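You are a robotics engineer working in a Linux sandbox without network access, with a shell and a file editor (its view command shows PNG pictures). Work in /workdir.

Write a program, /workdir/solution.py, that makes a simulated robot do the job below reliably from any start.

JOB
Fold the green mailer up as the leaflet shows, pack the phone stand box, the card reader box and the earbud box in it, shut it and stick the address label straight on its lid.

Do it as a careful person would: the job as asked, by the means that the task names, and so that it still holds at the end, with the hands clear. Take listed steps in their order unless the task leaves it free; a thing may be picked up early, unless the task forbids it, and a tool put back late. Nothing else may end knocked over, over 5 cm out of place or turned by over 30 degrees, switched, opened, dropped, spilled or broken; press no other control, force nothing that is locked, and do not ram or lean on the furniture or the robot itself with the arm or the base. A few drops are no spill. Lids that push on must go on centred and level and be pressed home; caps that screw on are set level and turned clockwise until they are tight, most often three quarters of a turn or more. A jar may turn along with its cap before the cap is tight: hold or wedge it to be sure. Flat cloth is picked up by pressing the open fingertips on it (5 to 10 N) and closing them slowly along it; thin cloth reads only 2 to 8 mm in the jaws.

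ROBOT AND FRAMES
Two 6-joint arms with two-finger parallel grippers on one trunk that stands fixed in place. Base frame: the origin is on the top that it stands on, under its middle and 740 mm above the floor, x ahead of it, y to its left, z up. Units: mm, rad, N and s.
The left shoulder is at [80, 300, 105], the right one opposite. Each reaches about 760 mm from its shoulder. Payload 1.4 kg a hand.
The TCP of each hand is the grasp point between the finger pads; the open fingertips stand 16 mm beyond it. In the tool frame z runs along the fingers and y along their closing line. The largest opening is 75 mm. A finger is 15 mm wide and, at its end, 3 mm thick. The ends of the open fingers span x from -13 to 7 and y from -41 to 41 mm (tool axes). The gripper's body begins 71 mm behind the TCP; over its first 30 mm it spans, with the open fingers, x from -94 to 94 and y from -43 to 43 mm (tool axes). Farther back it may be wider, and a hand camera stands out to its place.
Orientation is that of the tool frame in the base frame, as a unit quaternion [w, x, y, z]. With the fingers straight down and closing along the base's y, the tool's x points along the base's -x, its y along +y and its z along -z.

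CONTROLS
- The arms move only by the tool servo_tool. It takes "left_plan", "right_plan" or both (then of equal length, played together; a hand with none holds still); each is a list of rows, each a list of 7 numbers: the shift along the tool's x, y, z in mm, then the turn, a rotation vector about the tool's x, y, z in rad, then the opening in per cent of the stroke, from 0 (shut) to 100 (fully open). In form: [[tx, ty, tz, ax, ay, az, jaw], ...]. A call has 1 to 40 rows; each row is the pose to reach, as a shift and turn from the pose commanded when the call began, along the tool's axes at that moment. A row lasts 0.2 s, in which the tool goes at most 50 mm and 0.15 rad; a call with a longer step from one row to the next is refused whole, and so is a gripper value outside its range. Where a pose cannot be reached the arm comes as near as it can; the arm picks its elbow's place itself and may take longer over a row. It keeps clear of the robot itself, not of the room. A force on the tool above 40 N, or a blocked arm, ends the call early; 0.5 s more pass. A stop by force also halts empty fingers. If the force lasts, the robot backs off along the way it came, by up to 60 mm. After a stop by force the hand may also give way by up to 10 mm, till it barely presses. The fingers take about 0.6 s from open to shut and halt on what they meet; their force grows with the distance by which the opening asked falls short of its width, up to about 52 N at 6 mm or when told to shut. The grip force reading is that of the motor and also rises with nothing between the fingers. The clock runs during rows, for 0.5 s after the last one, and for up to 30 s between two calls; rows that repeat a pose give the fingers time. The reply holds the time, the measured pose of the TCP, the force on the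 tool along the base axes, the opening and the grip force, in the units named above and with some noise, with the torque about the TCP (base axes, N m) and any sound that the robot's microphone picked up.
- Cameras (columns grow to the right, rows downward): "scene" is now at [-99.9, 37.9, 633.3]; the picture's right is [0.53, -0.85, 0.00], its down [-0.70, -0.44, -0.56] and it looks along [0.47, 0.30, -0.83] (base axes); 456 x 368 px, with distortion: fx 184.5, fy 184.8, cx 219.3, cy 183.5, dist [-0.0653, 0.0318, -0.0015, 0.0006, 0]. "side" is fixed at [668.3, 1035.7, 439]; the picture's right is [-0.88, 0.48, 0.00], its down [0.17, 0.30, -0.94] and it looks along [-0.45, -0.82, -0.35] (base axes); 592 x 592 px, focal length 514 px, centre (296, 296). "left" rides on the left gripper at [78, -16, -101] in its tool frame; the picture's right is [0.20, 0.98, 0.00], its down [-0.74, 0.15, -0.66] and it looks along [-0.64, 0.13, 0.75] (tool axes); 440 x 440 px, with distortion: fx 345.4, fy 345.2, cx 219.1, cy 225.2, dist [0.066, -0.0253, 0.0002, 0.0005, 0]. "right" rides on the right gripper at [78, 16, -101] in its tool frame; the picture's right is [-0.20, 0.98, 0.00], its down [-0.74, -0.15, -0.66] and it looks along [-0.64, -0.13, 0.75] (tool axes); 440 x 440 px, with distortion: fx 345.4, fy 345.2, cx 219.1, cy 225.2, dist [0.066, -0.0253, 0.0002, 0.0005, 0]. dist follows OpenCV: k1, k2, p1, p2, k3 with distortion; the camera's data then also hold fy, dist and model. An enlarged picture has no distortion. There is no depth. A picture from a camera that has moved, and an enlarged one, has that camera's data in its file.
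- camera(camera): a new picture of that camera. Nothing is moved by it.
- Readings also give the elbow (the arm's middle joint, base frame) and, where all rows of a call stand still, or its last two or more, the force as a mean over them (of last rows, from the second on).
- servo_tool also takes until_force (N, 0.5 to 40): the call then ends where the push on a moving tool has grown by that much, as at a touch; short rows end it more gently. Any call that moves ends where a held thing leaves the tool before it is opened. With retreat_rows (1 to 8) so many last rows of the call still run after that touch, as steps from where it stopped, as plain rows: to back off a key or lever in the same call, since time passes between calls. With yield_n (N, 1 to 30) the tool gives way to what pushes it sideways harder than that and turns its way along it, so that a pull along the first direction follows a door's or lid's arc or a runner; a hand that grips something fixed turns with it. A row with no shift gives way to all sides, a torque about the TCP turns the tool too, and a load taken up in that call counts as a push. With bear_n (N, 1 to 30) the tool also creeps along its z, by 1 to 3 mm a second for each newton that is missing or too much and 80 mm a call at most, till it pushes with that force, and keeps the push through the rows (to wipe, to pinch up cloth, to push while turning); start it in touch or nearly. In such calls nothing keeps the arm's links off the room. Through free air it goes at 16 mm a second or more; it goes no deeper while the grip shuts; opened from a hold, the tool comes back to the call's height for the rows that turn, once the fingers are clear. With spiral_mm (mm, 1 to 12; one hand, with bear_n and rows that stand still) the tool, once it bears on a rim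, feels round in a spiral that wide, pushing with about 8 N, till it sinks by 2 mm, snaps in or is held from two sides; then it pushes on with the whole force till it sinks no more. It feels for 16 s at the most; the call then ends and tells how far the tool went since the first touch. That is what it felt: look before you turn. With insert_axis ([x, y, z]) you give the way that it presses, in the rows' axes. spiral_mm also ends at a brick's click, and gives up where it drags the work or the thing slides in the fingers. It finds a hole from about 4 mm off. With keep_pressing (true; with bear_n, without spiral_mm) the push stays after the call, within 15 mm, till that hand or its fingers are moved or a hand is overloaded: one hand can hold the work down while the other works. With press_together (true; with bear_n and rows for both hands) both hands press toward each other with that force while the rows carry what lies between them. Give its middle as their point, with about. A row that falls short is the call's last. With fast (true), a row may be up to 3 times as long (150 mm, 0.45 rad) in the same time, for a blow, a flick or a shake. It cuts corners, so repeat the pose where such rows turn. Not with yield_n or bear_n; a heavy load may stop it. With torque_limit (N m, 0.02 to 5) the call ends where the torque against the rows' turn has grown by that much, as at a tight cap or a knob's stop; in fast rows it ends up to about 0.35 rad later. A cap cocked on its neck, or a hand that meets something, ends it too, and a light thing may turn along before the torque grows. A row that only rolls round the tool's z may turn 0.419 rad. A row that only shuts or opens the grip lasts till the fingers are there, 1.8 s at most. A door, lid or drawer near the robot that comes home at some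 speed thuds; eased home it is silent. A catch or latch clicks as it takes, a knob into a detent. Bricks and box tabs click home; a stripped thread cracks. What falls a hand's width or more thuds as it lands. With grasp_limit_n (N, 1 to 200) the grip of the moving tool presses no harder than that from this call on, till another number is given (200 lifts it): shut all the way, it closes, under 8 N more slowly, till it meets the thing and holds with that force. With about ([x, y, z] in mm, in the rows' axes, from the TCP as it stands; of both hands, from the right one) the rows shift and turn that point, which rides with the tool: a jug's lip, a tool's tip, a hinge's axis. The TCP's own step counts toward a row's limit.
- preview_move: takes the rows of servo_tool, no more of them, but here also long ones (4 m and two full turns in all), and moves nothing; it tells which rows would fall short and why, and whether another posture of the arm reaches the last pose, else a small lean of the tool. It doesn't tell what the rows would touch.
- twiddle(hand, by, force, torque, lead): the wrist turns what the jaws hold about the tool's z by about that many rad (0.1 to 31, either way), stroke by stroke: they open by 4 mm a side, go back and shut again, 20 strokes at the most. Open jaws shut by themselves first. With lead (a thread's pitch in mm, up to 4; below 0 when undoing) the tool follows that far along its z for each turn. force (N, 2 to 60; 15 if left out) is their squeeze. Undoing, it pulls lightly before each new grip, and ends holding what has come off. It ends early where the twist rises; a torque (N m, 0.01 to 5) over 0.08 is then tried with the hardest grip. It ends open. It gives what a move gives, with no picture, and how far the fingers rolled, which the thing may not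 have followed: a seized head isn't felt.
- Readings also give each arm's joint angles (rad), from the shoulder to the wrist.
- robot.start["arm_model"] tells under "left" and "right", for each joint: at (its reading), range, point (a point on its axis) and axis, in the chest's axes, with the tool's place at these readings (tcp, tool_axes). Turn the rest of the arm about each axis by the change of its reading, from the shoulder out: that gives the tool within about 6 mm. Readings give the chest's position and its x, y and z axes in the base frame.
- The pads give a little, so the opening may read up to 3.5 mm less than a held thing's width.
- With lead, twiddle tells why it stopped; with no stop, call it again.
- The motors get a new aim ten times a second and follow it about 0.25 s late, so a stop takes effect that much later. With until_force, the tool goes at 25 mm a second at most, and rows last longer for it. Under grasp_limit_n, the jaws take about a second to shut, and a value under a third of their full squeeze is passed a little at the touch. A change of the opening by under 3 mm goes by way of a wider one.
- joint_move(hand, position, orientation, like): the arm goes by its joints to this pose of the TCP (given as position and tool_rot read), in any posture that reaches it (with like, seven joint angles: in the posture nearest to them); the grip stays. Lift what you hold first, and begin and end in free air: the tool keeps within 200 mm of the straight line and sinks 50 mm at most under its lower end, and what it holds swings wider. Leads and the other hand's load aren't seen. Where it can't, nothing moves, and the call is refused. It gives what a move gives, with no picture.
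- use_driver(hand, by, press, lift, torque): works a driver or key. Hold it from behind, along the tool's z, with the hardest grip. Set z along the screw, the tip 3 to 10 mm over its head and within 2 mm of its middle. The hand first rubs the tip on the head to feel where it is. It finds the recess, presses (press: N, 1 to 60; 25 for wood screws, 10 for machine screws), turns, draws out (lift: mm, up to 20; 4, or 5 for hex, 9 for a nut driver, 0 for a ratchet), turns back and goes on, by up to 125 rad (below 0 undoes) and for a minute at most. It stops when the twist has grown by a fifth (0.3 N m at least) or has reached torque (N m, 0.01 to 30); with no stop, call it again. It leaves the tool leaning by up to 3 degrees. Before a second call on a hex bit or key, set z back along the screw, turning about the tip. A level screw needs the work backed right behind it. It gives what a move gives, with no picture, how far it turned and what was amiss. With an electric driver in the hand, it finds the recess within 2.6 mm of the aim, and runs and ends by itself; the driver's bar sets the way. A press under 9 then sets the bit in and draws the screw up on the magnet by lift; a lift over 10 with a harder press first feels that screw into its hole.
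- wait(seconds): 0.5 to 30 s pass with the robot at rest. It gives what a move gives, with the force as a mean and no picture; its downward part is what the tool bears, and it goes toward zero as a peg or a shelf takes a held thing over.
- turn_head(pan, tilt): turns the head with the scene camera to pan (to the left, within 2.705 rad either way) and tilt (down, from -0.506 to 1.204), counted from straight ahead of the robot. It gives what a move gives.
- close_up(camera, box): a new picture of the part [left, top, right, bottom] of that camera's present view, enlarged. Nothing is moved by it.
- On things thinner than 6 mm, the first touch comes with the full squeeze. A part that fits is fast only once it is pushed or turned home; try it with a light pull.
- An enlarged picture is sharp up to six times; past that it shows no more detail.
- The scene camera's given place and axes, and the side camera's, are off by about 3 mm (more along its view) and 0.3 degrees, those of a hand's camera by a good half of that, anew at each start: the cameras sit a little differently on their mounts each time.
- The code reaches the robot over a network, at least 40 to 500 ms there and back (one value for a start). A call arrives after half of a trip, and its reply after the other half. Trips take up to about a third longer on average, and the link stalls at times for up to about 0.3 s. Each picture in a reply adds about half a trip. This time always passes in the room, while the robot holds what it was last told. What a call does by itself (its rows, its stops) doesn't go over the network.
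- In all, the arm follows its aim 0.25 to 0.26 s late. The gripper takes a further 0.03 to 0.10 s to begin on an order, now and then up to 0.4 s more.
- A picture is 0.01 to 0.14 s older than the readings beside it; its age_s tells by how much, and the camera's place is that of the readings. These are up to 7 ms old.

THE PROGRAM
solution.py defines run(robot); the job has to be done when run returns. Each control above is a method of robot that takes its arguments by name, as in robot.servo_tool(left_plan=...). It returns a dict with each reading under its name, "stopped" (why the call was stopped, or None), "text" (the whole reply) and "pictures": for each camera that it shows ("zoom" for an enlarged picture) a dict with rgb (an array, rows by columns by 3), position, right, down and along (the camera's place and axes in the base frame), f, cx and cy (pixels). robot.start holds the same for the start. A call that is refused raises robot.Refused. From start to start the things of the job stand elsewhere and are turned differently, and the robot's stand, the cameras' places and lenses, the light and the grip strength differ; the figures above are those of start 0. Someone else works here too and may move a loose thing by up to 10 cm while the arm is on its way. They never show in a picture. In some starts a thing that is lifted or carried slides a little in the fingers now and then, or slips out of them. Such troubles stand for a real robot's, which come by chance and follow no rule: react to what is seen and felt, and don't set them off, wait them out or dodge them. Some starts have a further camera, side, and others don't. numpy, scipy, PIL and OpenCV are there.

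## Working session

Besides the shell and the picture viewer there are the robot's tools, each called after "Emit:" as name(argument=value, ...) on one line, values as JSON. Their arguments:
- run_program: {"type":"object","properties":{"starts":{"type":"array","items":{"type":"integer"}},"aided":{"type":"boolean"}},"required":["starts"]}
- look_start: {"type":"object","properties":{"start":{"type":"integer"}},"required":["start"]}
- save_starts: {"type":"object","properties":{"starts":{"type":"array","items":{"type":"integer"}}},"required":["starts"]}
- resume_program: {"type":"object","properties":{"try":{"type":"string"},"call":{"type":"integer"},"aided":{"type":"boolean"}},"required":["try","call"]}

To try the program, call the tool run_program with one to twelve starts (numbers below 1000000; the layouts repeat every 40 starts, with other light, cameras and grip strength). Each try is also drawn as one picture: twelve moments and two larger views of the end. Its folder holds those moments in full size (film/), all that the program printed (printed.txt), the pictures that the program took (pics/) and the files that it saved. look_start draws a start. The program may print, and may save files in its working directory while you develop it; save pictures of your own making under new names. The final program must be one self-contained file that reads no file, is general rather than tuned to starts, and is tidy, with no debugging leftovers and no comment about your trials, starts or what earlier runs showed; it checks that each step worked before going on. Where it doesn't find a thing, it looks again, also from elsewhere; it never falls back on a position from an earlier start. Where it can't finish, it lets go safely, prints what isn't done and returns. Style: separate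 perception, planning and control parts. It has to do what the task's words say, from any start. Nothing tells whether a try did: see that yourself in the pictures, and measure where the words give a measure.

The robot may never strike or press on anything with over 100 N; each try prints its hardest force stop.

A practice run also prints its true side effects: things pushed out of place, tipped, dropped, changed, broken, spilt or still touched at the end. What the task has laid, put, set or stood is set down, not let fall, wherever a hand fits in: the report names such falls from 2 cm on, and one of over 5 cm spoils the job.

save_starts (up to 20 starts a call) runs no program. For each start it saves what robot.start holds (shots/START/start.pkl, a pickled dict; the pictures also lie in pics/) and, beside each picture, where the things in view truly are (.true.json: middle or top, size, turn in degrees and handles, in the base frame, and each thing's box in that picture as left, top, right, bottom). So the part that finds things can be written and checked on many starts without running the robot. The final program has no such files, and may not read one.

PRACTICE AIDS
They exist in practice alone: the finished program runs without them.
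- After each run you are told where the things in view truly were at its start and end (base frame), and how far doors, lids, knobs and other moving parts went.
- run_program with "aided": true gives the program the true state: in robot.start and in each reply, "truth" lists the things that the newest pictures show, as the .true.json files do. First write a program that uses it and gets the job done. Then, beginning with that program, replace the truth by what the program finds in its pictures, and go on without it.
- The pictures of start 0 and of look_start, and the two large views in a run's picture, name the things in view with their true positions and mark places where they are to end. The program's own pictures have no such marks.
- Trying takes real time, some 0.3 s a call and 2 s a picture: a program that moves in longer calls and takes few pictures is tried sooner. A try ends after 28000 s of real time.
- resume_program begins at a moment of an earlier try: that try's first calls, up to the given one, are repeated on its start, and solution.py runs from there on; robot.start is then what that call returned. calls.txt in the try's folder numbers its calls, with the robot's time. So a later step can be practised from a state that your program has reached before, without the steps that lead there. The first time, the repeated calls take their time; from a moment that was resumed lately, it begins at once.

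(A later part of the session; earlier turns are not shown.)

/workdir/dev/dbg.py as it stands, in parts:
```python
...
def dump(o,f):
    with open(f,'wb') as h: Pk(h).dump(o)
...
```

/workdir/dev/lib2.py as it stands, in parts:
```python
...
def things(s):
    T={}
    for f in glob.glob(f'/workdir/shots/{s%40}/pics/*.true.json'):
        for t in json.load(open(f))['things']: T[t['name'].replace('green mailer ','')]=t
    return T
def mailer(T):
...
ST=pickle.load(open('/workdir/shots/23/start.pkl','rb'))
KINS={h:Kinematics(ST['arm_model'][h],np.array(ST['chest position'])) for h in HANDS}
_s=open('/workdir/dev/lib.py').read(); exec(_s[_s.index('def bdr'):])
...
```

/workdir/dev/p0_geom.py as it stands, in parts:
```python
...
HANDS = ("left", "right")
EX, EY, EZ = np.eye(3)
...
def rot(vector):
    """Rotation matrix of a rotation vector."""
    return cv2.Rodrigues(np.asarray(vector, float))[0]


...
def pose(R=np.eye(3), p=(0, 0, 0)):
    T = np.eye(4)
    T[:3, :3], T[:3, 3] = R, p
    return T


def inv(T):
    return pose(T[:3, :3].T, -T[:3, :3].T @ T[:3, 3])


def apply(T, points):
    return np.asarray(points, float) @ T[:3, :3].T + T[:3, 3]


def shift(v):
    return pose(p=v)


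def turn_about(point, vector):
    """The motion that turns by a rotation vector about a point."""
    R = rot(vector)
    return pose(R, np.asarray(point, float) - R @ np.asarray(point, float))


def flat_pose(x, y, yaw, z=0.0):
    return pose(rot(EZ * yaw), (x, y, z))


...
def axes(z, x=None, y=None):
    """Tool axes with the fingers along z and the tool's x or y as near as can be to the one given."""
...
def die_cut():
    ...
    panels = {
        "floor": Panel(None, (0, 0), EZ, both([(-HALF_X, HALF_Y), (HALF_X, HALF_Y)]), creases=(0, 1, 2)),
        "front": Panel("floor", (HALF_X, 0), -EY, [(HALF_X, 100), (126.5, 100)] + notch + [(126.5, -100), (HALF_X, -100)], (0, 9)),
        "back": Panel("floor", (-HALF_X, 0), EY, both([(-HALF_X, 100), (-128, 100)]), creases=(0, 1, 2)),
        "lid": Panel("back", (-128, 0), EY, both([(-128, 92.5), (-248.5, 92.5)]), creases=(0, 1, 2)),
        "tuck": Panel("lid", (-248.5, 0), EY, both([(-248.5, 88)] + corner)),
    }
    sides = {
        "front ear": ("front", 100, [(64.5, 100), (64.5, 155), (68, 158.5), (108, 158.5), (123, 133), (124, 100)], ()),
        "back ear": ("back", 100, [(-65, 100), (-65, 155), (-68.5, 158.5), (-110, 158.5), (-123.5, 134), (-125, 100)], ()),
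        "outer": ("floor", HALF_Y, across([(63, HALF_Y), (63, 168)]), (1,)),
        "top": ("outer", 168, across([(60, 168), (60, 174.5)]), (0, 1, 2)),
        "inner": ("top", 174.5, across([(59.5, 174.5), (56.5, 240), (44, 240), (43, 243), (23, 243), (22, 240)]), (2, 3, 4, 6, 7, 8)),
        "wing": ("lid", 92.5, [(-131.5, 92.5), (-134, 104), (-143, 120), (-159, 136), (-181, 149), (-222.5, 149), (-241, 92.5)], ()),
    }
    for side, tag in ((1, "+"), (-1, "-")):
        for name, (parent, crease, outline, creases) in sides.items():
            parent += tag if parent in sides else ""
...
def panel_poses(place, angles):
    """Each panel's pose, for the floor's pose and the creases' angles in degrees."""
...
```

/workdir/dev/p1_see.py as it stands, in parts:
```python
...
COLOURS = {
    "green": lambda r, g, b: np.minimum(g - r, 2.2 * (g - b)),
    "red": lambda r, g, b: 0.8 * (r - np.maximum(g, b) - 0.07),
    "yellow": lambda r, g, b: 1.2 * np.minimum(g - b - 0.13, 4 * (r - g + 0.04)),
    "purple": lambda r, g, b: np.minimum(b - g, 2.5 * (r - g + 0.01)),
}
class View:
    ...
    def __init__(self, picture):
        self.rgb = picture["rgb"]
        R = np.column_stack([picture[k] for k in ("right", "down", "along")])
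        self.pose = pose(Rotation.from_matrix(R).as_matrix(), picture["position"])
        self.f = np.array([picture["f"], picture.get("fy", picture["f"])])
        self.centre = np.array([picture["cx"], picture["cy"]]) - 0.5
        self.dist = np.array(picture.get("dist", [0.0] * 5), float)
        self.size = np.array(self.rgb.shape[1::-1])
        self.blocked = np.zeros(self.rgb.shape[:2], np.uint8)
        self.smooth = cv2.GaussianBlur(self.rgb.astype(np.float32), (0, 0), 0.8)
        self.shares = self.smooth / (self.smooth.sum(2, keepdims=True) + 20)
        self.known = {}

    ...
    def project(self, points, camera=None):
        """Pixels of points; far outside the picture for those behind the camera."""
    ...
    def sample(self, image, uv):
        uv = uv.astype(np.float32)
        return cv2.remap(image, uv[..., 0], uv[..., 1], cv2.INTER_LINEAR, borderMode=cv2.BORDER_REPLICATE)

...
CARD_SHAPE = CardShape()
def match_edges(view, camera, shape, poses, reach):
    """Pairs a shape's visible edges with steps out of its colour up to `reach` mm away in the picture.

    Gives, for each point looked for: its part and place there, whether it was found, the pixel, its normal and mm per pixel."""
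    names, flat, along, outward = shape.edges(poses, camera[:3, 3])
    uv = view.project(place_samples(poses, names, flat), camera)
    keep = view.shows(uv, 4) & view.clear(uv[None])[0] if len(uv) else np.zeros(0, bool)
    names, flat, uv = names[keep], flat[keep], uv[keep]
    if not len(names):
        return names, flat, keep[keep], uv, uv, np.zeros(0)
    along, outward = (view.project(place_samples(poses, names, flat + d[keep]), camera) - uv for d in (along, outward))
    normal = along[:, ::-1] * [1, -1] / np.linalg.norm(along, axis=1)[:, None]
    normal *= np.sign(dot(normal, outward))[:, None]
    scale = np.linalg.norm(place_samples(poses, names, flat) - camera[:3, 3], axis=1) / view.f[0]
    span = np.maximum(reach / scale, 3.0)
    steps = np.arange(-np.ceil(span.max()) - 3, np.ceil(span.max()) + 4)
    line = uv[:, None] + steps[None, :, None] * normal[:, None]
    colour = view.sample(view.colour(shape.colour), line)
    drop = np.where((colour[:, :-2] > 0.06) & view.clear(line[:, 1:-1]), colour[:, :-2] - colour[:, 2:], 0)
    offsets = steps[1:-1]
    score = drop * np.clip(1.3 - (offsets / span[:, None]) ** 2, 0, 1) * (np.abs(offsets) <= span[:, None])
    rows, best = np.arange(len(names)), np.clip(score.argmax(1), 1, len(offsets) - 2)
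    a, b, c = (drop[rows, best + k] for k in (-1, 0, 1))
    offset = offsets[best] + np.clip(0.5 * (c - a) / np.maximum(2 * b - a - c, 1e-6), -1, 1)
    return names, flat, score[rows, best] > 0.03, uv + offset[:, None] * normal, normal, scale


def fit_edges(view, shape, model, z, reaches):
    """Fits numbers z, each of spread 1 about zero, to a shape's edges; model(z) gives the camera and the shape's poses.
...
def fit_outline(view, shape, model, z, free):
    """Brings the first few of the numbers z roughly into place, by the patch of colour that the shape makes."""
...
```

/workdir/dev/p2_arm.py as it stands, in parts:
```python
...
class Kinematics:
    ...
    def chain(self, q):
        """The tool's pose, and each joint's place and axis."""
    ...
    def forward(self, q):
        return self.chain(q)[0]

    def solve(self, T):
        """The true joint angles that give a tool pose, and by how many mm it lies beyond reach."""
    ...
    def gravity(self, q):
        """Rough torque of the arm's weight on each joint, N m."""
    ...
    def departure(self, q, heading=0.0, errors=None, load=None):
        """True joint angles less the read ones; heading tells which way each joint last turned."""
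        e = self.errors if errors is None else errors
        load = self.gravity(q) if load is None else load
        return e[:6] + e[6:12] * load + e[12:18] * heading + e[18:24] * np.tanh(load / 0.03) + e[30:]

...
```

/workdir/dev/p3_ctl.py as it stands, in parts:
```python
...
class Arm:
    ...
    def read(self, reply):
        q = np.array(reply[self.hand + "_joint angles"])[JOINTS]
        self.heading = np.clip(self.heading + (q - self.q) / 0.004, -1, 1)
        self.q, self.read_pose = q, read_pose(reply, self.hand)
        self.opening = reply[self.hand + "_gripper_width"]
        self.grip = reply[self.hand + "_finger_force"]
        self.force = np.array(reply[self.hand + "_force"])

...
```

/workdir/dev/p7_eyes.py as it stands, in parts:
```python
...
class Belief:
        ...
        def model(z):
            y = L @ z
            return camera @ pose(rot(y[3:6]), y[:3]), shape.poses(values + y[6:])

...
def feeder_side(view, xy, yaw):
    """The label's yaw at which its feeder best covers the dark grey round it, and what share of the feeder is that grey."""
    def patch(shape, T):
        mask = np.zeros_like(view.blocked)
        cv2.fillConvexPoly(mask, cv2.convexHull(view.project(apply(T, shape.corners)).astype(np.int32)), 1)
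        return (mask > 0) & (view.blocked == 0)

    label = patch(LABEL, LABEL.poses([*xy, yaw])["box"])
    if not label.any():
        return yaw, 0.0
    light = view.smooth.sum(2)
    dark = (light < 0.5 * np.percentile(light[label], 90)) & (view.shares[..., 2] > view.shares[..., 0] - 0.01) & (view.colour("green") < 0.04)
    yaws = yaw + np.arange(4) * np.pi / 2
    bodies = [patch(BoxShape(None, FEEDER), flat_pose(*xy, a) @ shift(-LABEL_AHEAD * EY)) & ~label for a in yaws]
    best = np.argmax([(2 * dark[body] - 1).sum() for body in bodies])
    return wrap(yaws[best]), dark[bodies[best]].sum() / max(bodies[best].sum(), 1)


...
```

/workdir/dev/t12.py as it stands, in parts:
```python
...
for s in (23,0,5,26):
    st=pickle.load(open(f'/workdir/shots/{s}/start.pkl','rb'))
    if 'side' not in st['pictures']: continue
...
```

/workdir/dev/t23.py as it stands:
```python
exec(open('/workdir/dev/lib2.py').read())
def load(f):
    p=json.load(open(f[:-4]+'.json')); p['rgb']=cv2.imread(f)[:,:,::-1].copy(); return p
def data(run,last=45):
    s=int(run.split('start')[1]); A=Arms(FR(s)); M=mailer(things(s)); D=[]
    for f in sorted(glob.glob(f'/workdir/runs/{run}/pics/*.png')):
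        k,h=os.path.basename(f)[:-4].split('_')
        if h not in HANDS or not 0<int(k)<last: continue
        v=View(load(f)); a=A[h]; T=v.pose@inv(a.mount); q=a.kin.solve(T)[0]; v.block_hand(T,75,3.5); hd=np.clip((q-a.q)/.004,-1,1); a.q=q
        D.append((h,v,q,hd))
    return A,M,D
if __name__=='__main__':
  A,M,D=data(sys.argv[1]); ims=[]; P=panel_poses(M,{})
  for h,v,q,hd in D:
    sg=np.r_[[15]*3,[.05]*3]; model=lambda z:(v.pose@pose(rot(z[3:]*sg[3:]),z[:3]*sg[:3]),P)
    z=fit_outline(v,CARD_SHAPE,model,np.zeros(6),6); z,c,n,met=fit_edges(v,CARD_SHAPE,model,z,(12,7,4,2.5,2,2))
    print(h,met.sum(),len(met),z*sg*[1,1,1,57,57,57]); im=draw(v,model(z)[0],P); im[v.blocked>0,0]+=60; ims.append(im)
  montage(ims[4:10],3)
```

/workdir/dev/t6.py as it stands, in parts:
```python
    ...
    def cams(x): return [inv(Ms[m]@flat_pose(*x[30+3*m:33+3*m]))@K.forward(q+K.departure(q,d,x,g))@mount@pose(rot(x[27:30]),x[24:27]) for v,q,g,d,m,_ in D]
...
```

View /workdir/m.png

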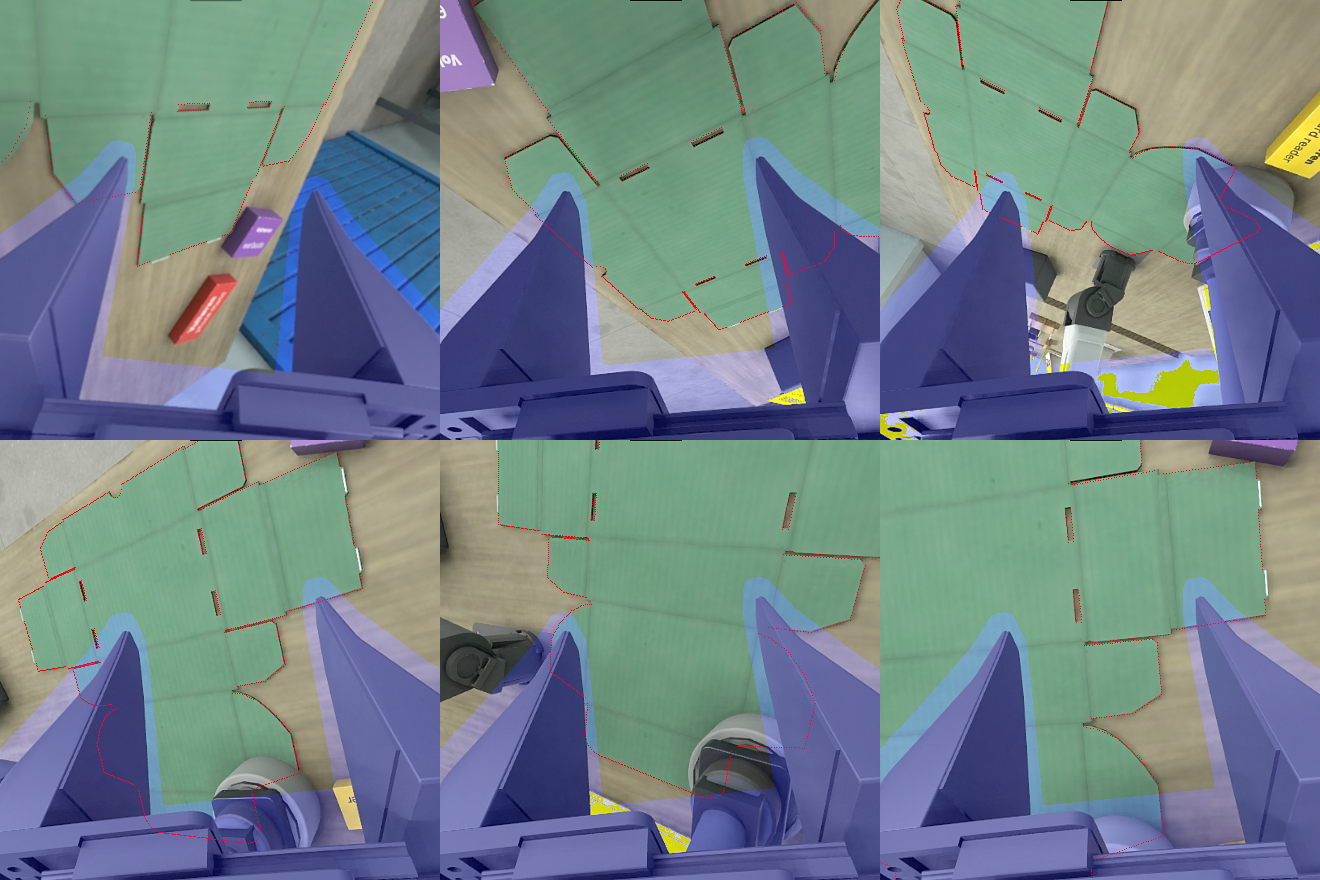

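```bash
cd /workdir; export MALLOC_TRIM_THRESHOLD_=1000000000 MALLOC_MMAP_THRESHOLD_=1000000000; python3 - <<'E'
s=open('/workdir/dev/p1_see.py').read()
s=s.replace('''    colour = view.sample(view.colour(shape.colour), line)
''','''    colour, light = view.sample(view.colour(shape.colour), line), view.sample(view.light, line)
    if shape.colour in COLOURS:
        colour = colour * np.minimum(light / cv2.dilate(light * (colour > 0.06), np.ones((1, 9))).clip(60), 1)
''')
s=s.replace('''        self.shares = self.smooth / (self.smooth.sum(2, keepdims=True) + 20)
''','''        self.light = self.smooth.sum(2) + 20
        self.shares = self.smooth / self.light[..., None]
''')
open('/workdir/dev/p1_see.py','w').write(s)
s=open('/workdir/dev/p7_eyes.py').read()
s=s.replace('''    light = view.smooth.sum(2)
    dark = (light < 0.5 * np.percentile(light[label], 90))''','''    dark = (view.light < 0.5 * np.percentile(view.light[label], 90))''')
open('/workdir/dev/p7_eyes.py','w').write(s)
E
cat > dev/t24.py <<'E'
__name__='x'; exec(open('/workdir/dev/t23.py').read())
OUT={}; RES={}
for run,last in (('037_start23',60),('037_start9',38),('037_start18',38)):
  A,M,D=data(run,last); P=panel_poses(M,{}); OUT[run]=[]; o=''
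  for h,v,q,hd in D:
    sg=np.r_[[15]*3,[.05]*3]; model=lambda z:(v.pose@pose(rot(z[3:]*sg[3:]),z[:3]*sg[:3]),P)
    z=fit_outline(v,CARD_SHAPE,model,np.zeros(6),6); z,c,n,met=fit_edges(v,CARD_SHAPE,model,z,(12,7,4,2.5,2,2))
    o+=' %s%d/%d'%(h[0],met.sum(),len(met)); cam=model(z)[0]; OUT[run].append((h,q,hd,cam,c*np.outer(sg,sg),A[h].mount,met.mean()))
    names,fl,found,uv,nm,scl=match_edges(v,cam,CARD_SHAPE,P,3.5); C=inv(M)@cam
    for n,f,ok,u,nn,s in zip(names,fl,found,uv,nm,scl):
        j=np.argmin(np.linalg.norm(CARD_SHAPE.places[:,:2]-f[:2],axis=1)); N=CARD_SHAPE.normals[j]
        g=(v.project(f+N,C)-v.project(f,C))@nn; d=(u-v.project(f,C))@nn/g if ok else np.nan
        RES.setdefault((str(n).rstrip('+-'),round(N[0],1)+0.,round(N[1]*(np.sign(f[1]) or 1),1)+0.),[]).append((d,(C[:3,3]-f)@N>0))
  print(run,o)
pickle.dump(OUT,open('/tmp/cams.pkl','wb'))
for k in sorted(RES):
    a=np.array(RES[k],float); t=a[a[:,1]>0,0]; w=a[a[:,1]==0,0]
    if len(a)>60: print(k[0],k[1],k[2],'#%d miss%.0f%% toward %.1f away %.1f'%(len(a),100*np.isnan(a[:,0]).mean(),np.nanmedian(t),np.nanmedian(w)),end=' | ')
E
python3 dev/t24.py 2>&1 | grep -v Warn
```

```text
  return np.nanmean(a, axis, out=out, keepdims=keepdims)
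037_start23  l95/109 l114/162 l78/88 l123/144 l126/162 r201/243 r257/334 r265/311 r141/173 r124/140 r159/181 r172/205 r88/110 r125/136 r121/134 r208/296
037_start9  l112/133 l149/175 l94/101 l128/150 l112/140 l127/148 r99/110 r128/167 r172/191 r195/255 r207/258
037_start18  l110/125 l123/139 l146/178 l131/150 l182/201 r155/208 r120/140 r146/176 r133/163 r126/156 r119/147
back ear -1.0 0.0 #157 miss0% toward 0.3 away 0.2 | back ear -0.9 0.5 #111 miss0% toward -0.5 away -0.6 | back ear 0.0 1.0 #218 miss0% toward 0.1 away 0.1 | back ear 1.0 0.0 #373 miss10% toward -1.0 away -0.9 | floor -1.0 0.0 #90 miss12% toward 0.2 away -0.1 | floor 0.0 -1.0 #440 miss5% toward -0.2 away -0.3 | floor 0.0 1.0 #446 miss4% toward -0.2 away -0.2 | floor 1.0 0.0 #86 miss5% toward -0.0 away 0.0 | front 1.0 0.0 #622 miss0% toward nan away 0.1 | front ear -1.0 0.0 #466 miss33% toward -1.2 away nan | front ear 0.0 1.0 #277 miss0% toward 0.1 away -0.2 | front ear 0.9 0.5 #156 miss0% toward 0.5 away 0.2 | front ear 1.0 0.0 #186 miss0% toward nan away 0.2 | inner -1.0 0.0 #352 miss0% toward -0.1 away -0.3 | inner 0.0 1.0 #314 miss0% toward -0.0 away 0.1 | inner 1.0 0.0 #390 miss0% toward -1.1 away -0.5 | outer -1.0 0.0 #440 miss7% toward -0.1 away -0.1 | outer 1.0 0.0 #544 miss25% toward nan away -0.3 | tuck -1.0 0.0 #87 miss9% toward nan away -0.4 | wing -1.0 0.3 #112 miss14% toward nan away 0.2 | wing 0.0 1.0 #108 miss1% toward 0.0 away 0.2 | wing 0.5 0.9 #91 miss0% toward -0.6 away -0.3 | wing 0.7 0.7 #92 miss0% toward -0.0 away 0.2 | wing 0.9 0.5 #83 miss0% toward 1.1 away 1.2 | 
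```

```bash
cd /workdir; export MALLOC_TRIM_THRESHOLD_=1000000000 MALLOC_MMAP_THRESHOLD_=1000000000; sed -i 's/\[(64.5, 100), (64.5, 155), (68, 158.5)/[(65.7, 100), (65.7, 155), (69, 158.5)/; s/\[(-65, 100), (-65, 155), (-68.5, 158.5)/[(-66, 100), (-66, 155), (-69.5, 158.5)/' dev/p0_geom.py; python3 dev/t24.py 2>&1 | grep 037_ | cut -c1-80; cat > dev/t25.py <<'E'
exec(open('/workdir/dev/lib2.py').read())
from scipy.optimize import least_squares
OUT=pickle.load(open('/tmp/cams.pkl','rb'))
def fit(D,K,extra,show=False,loc=1.):
    q=np.array([d[1] for d in D]); hd=np.array([d[2] for d in D]); G=K.gravity(q); mount=D[0][5]; n=len(D)
    sg=np.r_[K.SPREAD[:30],[.5,.5,.004]]; ne={'none':0,'gain':6,'cyc':12,'cyc2':12,'base':6,'geo':36}[extra]
    sg=np.r_[sg,{'none':[],'gain':[.02]*6,'cyc':[.015]*12,'cyc2':[.01]*12,'base':[2]*3+[.01]*3,'geo':([1.5]*3+[.005]*3)*6}[extra]]
    def cams(z):
        x=z*sg; e=np.r_[x[:30],np.zeros(6)]; t=q+K.departure(q,hd,e,G); y=x[33:]
        if extra=='gain': t=t+y*(q-K.rest)
        if extra=='cyc': t=t+y[:6]*np.sin(q)+y[6:]*np.cos(q)
        if extra=='cyc2': t=t+y[:6]*np.sin(2*q)+y[6:]*np.cos(2*q)
        T,pl,tu=K.chain(t)
        if extra=='base': T=turn_about(K.base,y[3:])@shift(y[:3])@T
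        if extra=='geo':
            T=T.copy()
            for i in range(n):
                for j in range(6):
                    R=axes(tu[i,j],x=tu[i,j+1] if j in(0,3,4) else (pl[i,j+1]-pl[i,j] if j<5 else T[i,:3,0])); T[i]=turn_about(pl[i,j],R@y[6*j+3:6*j+6])@shift(R@y[6*j:6*j+3])@T[i]
        return flat_pose(*x[30:33]*[1,1,0])@T@mount@pose(rot(e[27:30]),e[24:27])
    def res(z):
        C=cams(z); E=np.array([inv(d[3])@c for d,c in zip(D,C)]); return np.c_[E[:,:3,3],Rotation.from_matrix(E[:,:3,:3]).as_rotvec()]
    W=[]
    for d in D:
        T,pl,tu=K.chain(d[1]); J=np.vstack([d[3][:3,:3].T@np.cross(tu,d[3][:3,3]-pl).T,d[3][:3,:3].T@tu.T]); W.append(np.linalg.inv(np.linalg.cholesky(d[4]+J@np.diag((loc*K.SPREAD[30:])**2)@J.T)))
    f=lambda z:np.r_[np.einsum('nij,nj->ni',np.array(W),res(z)).ravel(),z]
    r=least_squares(f,np.zeros(len(sg)),max_nfev=8); R=res(r.x); tip=apply(inv(mount),(0,0,16)); e=R[:,:3]+np.cross(R[:,3:],tip)
    if show:
        print(np.degrees(r.x*sg)[:24].reshape(4,6),(r.x*sg)[24:27],np.degrees((r.x*sg)[33:]))
        for d,rr in zip(D,R):
            T,pl,tu=K.chain(d[1]); J=np.vstack([d[3][:3,:3].T@np.cross(tu,d[3][:3,3]-pl).T,d[3][:3,:3].T@tu.T]); print(d[1],d[2].astype(int),K.gravity(d[1])[3:],np.degrees(np.linalg.solve(J,rr)))
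    return '%s %.0f/%d(%.1fmm)'%(extra,2*r.cost,6*n,np.sqrt((e**2).sum(1).mean()))
if __name__=='__main__':
  for run,L in OUT.items():
    for h in HANDS:
        D=[d for d in L if d[0]==h]; print(run,h,' '.join(fit(D,KINS[h],e) for e in('none','gain','cyc','cyc2','base')))
  fit([d for d in OUT['037_start23'] if d[0]=='right'],KINS['right'],'none',True)
E
python3 dev/t25.py
```

```text
037_start23  l105/108 l116/161 l86/87 l121/145 l125/160 r220/242 r280/332 r282/3
037_start9  l126/131 l150/175 l96/100 l128/149 l116/141 l137/147 r105/108 r143/1
037_start18  l121/124 l133/138 l161/177 l145/149 l194/200 r171/207 r127/140 r146
037_start23 left none 78/30(4.0mm) gain 50/30(3.5mm) cyc 52/30(3.5mm) cyc2 50/30(3.5mm) base 35/30(2.0mm)
037_start23 right none 589/66(5.2mm) gain 551/66(4.9mm) cyc 537/66(4.8mm) cyc2 517/66(4.7mm) base 129/66(1.7mm)
037_start9 left none 15/36(1.5mm) gain 14/36(1.4mm) cyc 14/36(1.4mm) cyc2 14/36(1.3mm) base 10/36(1.1mm)
037_start9 right none 139/30(4.5mm) gain 133/30(4.3mm) cyc 130/30(4.2mm) cyc2 120/30(3.9mm) base 75/30(2.3mm)
037_start18 left none 12/30(1.7mm) gain 11/30(1.7mm) cyc 11/30(1.7mm) cyc2 11/30(1.7mm) base 9/30(1.3mm)
037_start18 right none 44/36(3.2mm) gain 36/36(3.0mm) cyc 33/36(3.0mm) cyc2 29/36(3.0mm) base 22/36(1.7mm)
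[[ 1.14 -0.28  0.19 -4.8   1.04 -0.09]
 [-0.    0.11  0.16 -0.91  0.73 -0.  ]
 [ 0.01  0.39  0.25 -0.12 -0.03 -0.16]
 [-0.    0.    0.   -0.03  0.02 -0.03]] [ 2.86  4.58 -5.64] []
[ 0.76  0.21  1.54  1.43  1.34 -0.5 ] [ 1 -1  1 -1 -1 -1] [-0.09  0.1  -0.01] [-0.16  1.95 -2.39  1.42 -0.09 -0.12]
[ 1.17 -0.78  2.14  1.38  1.6  -0.89] [ 1 -1  1 -1  1 -1] [ 0.62 -0.04  0.01] [-4.75  0.48  0.08 -0.62 -2.37 -5.  ]
[ 1.6  -0.52  2.12  1.33  2.21 -1.35] [ 1  1 -1 -1  1 -1] [ 0.32 -0.34  0.01] [-2.01 -1.81  1.52 -2.28 -1.01 -2.57]
[ 1.67 -0.28  2.05  0.97  2.1  -1.71] [ 1  1 -1 -1 -1 -1] [ 0.6  -0.28  0.01] [-1.48 -2.34  2.13 -1.7  -1.72 -1.35]
[ 1.59 -0.01  2.    1.24  2.26 -1.52] [-1  1 -1  1  1  1] [-0.12 -0.36 -0.  ] [-0.54 -1.81  2.35 -1.89  0.18 -0.97]
[ 1.36 -0.05  1.87  1.29  2.03 -1.46] [-1 -1 -1  1 -1  1] [ 0.05 -0.27  0.  ] [-0.26 -1.61  1.48 -1.45  0.22 -0.39]
[ 1.58  0.08  1.67  1.21  1.96 -1.21] [ 1  1 -1 -1 -1  1] [ 0.28 -0.23  0.01] [-0.88 -1.6   2.07 -1.49 -1.03 -0.88]
[ 1.4   0.48  1.32  1.33  2.03 -1.41] [-1  1 -1  1  1 -1] [ 0.02 -0.27  0.  ] [ 0.47 -0.36  1.73 -1.21  0.37  0.34]
[ 1.22  0.42  1.39  1.    1.39 -1.05] [-1 -1  1 -1 -1  1] [0.51 0.06 0.01] [-0.58 -0.82  1.09 -0.24 -1.16 -0.25]
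[ 1.34  0.23  1.4   1.15  1.7  -1.35] [ 1 -1  1  1  1 -1] [ 0.57 -0.1   0.02] [-0.83 -1.92  2.81 -1.98 -1.34 -0.48]
[ 0.43 -0.29  2.01  1.12  1.31 -1.25] [-1 -1  1 -1 -1  1] [0.47 0.09 0.01] [-0.06  1.6  -1.01 -0.03 -0.37 -0.25]
```

```bash
cd /workdir; export MALLOC_TRIM_THRESHOLD_=1000000000 MALLOC_MMAP_THRESHOLD_=1000000000; sed -i 's/flat_pose(\*x\[30:33\]\*\[1,1,0\])@T/shift(MM[:3,3])@flat_pose(*x[30:33])@shift(-MM[:3,3])@T/; s/\[.5,.5,.004\]\]/[.5,.5,.006]]/' dev/t25.py; python3 - <<'E'
__name__='x'; exec(open('/workdir/dev/t25.py').read().replace("np.degrees((r.x*sg)[33:]))\n        for d,rr in zip(D,R):","(r.x*sg)[30:]*([1,1,57]+[1,1,1,57,57,57])[:len(sg)-30])\n        for d,rr in []:").replace("np.degrees(r.x*sg)[:24].reshape(4,6)","np.degrees(r.x*sg)[:6]"))
for run,L in OUT.items():
    MM=mailer(things(int(run.split('start')[1])))
    for h in HANDS:
        D=[d for d in L if d[0]==h]; print(run,h,fit(D,KINS[h],'none'),fit(D,KINS[h],'base',True))
am=ST['arm_model']['right']; print(am['point'],ST['chest position'],KINS['right'].base)
for s in (9,18,23): st=pickle.load(open(f'/workdir/shots/{s}/start.pkl','rb')); print(st['chest position'],st['arm_model']['right']['point'][0],st['arm_model']['left']['point'][0])
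E
```

```text
[-0.73  0.38  0.16  2.64 -0.42 -0.17] [-0.82 -0.58 -0.67] [ 0.37  0.07 -0.7   5.89  1.18  0.8   0.61 -0.45  0.12]
037_start23 left none 56/30(3.2mm) base 29/30(1.8mm)
[ 1.16  0.36 -0.77 -3.57  0.66 -1.23] [-0.88 -0.62 -2.5 ] [-0.49 -0.08 -1.35 -7.77 -1.51 -2.01  0.64 -0.91  0.18]
037_start23 right none 170/66(2.2mm) base 92/66(1.5mm)
[-0.07  0.93 -0.47  0.44  0.12 -1.36] [ 0.61  0.39 -0.5 ] [ 0.02  0.   -0.01  0.26  0.04 -0.14  0.32 -0.68  0.01]
037_start9 left none 15/36(1.5mm) base 10/36(1.1mm)
[-0.42  1.69  0.42  2.83  1.93 -4.54] [-0.34 -0.12  0.77] [ 0.34  0.13  1.15  5.44  2.01  0.15 -0.11 -0.7  -0.07]
037_start9 right none 67/30(2.4mm) base 47/30(1.6mm)
[-0.19 -0.1  -0.22  1.03  0.54  0.99] [-1.1   0.12 -1.13] [ 0.04  0.07 -0.17  0.71  1.19 -0.18 -0.2   0.02  0.03]
037_start18 left none 10/30(1.5mm) base 9/30(1.3mm)
[-0.41  0.38  0.57  1.02  0.03  2.21] [ 0.04 -0.52  0.89] [ 0.06 -0.13  0.42  0.91 -2.06 -0.35 -0.36 -1.02 -0.07]
037_start18 right none 40/36(3.0mm) base 18/36(1.6mm)
[[60.0, -300.0, -40.9], [80.0, -299.9, 0.0], [80.0, -299.9, 0.0], [191.1, -299.5, 239.5], [441.8, -298.6, 267.1], [481.3, -298.4, 193.1], [441.8, -298.3, 157.8]] [0.1, -0.3, 105.0] [  60.1 -300.3  105. ]
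[0.1, 0.1, 105.0] [60.0, -300.0, -40.9] [60.0, 300.0, -40.9]
[-0.2, -0.0, 104.9] [60.0, -300.0, -40.9] [60.0, 300.0, -40.9]
[0.1, -0.3, 105.0] [60.0, -300.0, -40.9] [60.0, 300.0, -40.9]
```

```bash
cd /workdir; export MALLOC_TRIM_THRESHOLD_=1000000000 MALLOC_MMAP_THRESHOLD_=1000000000; python3 - <<'E'
s=open('/workdir/dev/t25.py').read()
s=s.replace("; ne={'none':0,'gain':6,'cyc':12,'cyc2':12,'base':6,'geo':36}[extra]","")
s=s.replace("'geo':([1.5]*3+[.005]*3)*6}","'tool':[.03]*3+[4]*3,'upper':[.03],'fore':[.03],'wrist':[.03]*2,'elbow':[.03]*2,'sh':[.03]*2,'j5':[.03],'len':[4]*5}")
a=s.index("        if extra=='geo':"); b=s.index("        return shift(MM")
s=s[:a]+'''        if extra=='tool': T=T@pose(rot(y[:3]),y[3:])
        u=lambda v:v/np.linalg.norm(v,axis=-1,keepdims=True)
        def ab(p,v): return np.array([turn_about(a,b) for a,b in zip(p,v)])
        up,fo,wr=u(pl[:,2]-pl[:,1]),u(pl[:,3]-pl[:,2]),u(pl[:,4]-pl[:,3])
        if extra=='upper': T=ab(pl[:,2],up*y[0])@T
        if extra=='fore': T=ab(pl[:,3],fo*y[0])@T
        if extra=='wrist': T=ab(pl[:,3],wr*y[0]+np.cross(wr,tu[:,3])*y[1])@T
        if extra=='elbow': T=ab(pl[:,2],fo*y[0]+np.cross(fo,tu[:,3])*y[1])@T
        if extra=='sh': T=ab(pl[:,1],up*y[0]+np.cross(up,tu[:,3])*y[1])@T
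        if extra=='j5': T=ab(pl[:,4],np.cross(tu[:,4],tu[:,5])*y[0])@T
        if extra=='len': T=T.copy(); T[:,:3,3]+=up*y[0]+fo*y[1]+wr*y[2]+tu[:,3]*y[3]+EZ*y[4]
'''+s[b:]
open('/workdir/dev/t25.py','w').write(s)
__name__='x'; exec(s)
for run,L in OUT.items():
    MM=mailer(things(int(run.split('start')[1])))
    for h in HANDS:
        D=[d for d in L if d[0]==h]; print(run[9:],h,' '.join(fit(D,KINS[h],e).split('/')[0] for e in('none','base','tool','upper','fore','wrist','elbow','sh','j5','len')))
E
```

```text
23 left none 56 base 29 tool 49 upper 54 fore 55 wrist 53 elbow 47 sh 53 j5 54 len 51
23 right none 170 base 92 tool 147 upper 169 fore 167 wrist 170 elbow 167 sh 160 j5 168 len 160
9 left none 15 base 10 tool 11 upper 15 fore 15 wrist 15 elbow 15 sh 14 j5 15 len 14
9 right none 67 base 47 tool 58 upper 63 fore 57 wrist 61 elbow 57 sh 63 j5 67 len 46
18 left none 10 base 9 tool 8 upper 10 fore 10 wrist 9 elbow 8 sh 8 j5 10 len 9
18 right none 40 base 18 tool 35 upper 36 fore 37 wrist 37 elbow 37 sh 31 j5 39 len 39
```

```bash
cd /workdir; export MALLOC_TRIM_THRESHOLD_=1000000000 MALLOC_MMAP_THRESHOLD_=1000000000; python3 - <<'E'
s=open('/workdir/dev/t25.py').read()
s=s.replace("[.5,.5,.006]]","[.5,.5,.004]]").replace("'base':[2]*3+[.01]*3","'base':[]").replace("}[extra]]","}[extra],[10,10,10,.01,.01]]")
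s=s.replace("y=x[33:]","y=x[33:-5]").replace("        if extra=='base': T=turn_about(K.base,y[3:])@shift(y[:3])@T\n","")
s=s.replace("        return shift(MM","        T=shift(x[-5:-2])@turn_about(K.base,np.r_[x[-2:],0])@T\n        return shift(MM")
s=s.replace("np.degrees((r.x*sg)[33:]))\n        for d,rr in zip(D,R):","(r.x*sg)[-5:]*[1,1,1,57,57],'tiperr',(cams(r.x)@inv(mount)@[0,0,16,1]-K.forward(q)@[0,0,16,1]).mean(0)[:3])\n        for d,rr in []:").replace("np.degrees(r.x*sg)[:24].reshape(4,6)","np.degrees(r.x*sg)[:6]")
open('/workdir/dev/t25.py','w').write(s)
__name__='x'; exec(s)
for run,L in OUT.items():
    MM=mailer(things(int(run.split('start')[1])))
    for h in HANDS:
        D=[d for d in L if d[0]==h]; print(run[9:],h,fit(D,KINS[h],'none',True),' '.join(fit(D,KINS[h],e).split('/')[0] for e in('gain','cyc','tool','upper','wrist','elbow','sh','j5','len')))
E
```

```text
[ 0.33  0.09  0.7   2.3  -0.43  0.35] [-0.15 -0.6  -0.89] [12.46  4.23  2.54  0.42 -0.57] tiperr [ 2.51  8.88 -0.09]
23 left none 10/30(1.8mm) gain 9 cyc 9 tool 9 upper 10 wrist 8 elbow 8 sh 9 j5 10 len 9
[-0.08  0.46 -1.4  -3.13  0.76 -1.41] [-1.04 -0.69 -2.  ] [-18.61   2.78  -3.79   0.56  -0.7 ] tiperr [-11.59  15.71   4.99]
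23 right none 58/66(1.4mm) gain 50 cyc 48 tool 52 upper 54 wrist 56 elbow 52 sh 51 j5 56 len 54
[-0.04  0.88 -0.55  0.58  0.11 -1.33] [ 0.57  0.4  -0.63] [ 0.61  0.23 -0.88  0.34 -0.7 ] tiperr [1.33 1.15 0.92]
9 left none 10/36(1.1mm) gain 9 cyc 9 tool 7 upper 10 wrist 10 elbow 9 sh 10 j5 10 len 9
[ 1.07  0.91  0.78  3.13  2.15 -3.97] [-0.26  0.25  0.11] [18.82  0.75 -0.93 -0.14 -0.85] tiperr [ 15.38 -11.68 -15.48]
9 right none 24/30(1.3mm) gain 23 cyc 22 tool 20 upper 23 wrist 21 elbow 22 sh 23 j5 24 len 23
[ 0.1  -0.07 -0.37  1.19  0.53  1.17] [-1.15  0.22 -1.14] [ 1.72  2.6  -0.93 -0.17 -0.01] tiperr [-1.79  5.77  1.07]
18 left none 8/30(1.2mm) gain 7 cyc 7 tool 4 upper 7 wrist 7 elbow 7 sh 6 j5 7 len 7
[ 0.02  0.56  0.05  1.48 -0.01  2.32] [-0.04 -0.72  0.94] [ 4.93 -4.65 -1.93 -0.38 -1.06] tiperr [  1.86  -8.72 -10.04]
18 right none 15/36(1.4mm) gain 14 cyc 12 tool 12 upper 14 wrist 15 elbow 14 sh 14 j5 14 len 15
```

```bash
cd /workdir; export MALLOC_TRIM_THRESHOLD_=1000000000 MALLOC_MMAP_THRESHOLD_=1000000000; python3 - <<'E'
s=open('/workdir/dev/t25.py').read()
s=s.replace("T=shift(x[-5:-2])@","T=shift(x[-5:-2]-(K.forward(K.rest+e[:6])-K.forward(K.rest))[:3,3])@").replace("[10,10,10,.01,.01]]","[SS,SS,SS,TT,TT]]").replace("print(np.degrees(r.x*sg)[:6],(r.x*sg)[24:27],","print(np.degrees(r.x*sg)[:12],")
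open('/workdir/dev/t25.py','w').write(s)
__name__='x'; exec(s)
for run,L in OUT.items():
    MM=mailer(things(int(run.split('start')[1])))
    for h in HANDS:
        D=[d for d in L if d[0]==h]; SS,TT=6,.01; o=fit(D,KINS[h],'none',True); o+=' |'
        for SS,TT in((3,.01),(1,.01),(3,.001),(1,.001)): o+=' '+fit(D,KINS[h],'none')
        print('   ',run[9:],h,o)
E
```

```text
[ 0.41  0.12  0.81  2.24 -0.44  0.4  -0.    0.02  0.    0.18  0.08  0.  ] [ 0.31  0.55  1.2   0.39 -0.6 ] tiperr [ 2.6   8.93 -0.1 ]
    23 left none 8/30(1.9mm) | none 8/30(1.9mm) none 8/30(1.9mm) none 16/30(2.7mm) none 17/30(2.7mm)
[-0.16  0.41 -1.49 -3.12  0.77 -1.43 -0.    0.1   0.11  0.11  0.68  0.01] [-0.42 -1.17 -2.44  0.54 -0.67] tiperr [-11.6   15.73   5.  ]
    23 right none 54/66(1.4mm) | none 54/66(1.4mm) none 55/66(1.4mm) none 65/66(1.5mm) none 67/66(1.5mm)
[-0.04  0.76 -0.61  0.62  0.11 -1.33  0.    0.04  0.    0.21  0.23  0.01] [ 0.72  1.77 -2.47  0.35 -0.65] tiperr [1.33 1.15 0.97]
    9 left none 10/36(1.2mm) | none 11/36(1.2mm) none 13/36(1.4mm) none 15/36(1.6mm) none 17/36(1.6mm)
[ 1.21  0.51  0.71  3.44  2.22 -3.87  0.    0.07  0.04  0.19  0.14  0.  ] [ 3.35 -1.33 -3.6  -0.26 -0.82] tiperr [ 15.35 -11.58 -15.45]
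    9 right none 21/30(1.4mm) | none 22/30(1.5mm) none 23/30(1.6mm) none 32/30(1.7mm) none 33/30(1.9mm)
[ 0.18 -0.03 -0.4   1.22  0.54  1.23  0.    0.02  0.    0.12  0.21  0.01] [-1.52  2.41  1.3  -0.19 -0.05] tiperr [-1.77  5.77  1.04]
    18 left none 8/30(1.1mm) | none 8/30(1.1mm) none 10/30(1.1mm) none 9/30(1.2mm) none 11/30(1.2mm)
[ 0.1   0.42 -0.05  1.54 -0.03  2.36 -0.    0.06  0.02  0.02 -0.16  0.  ] [-0.33 -2.34 -3.04 -0.41 -1.06] tiperr [  1.9   -8.75 -10.02]
    18 right none 15/36(1.4mm) | none 16/36(1.4mm) none 17/36(1.6mm) none 37/36(2.7mm) none 41/36(2.9mm)
```

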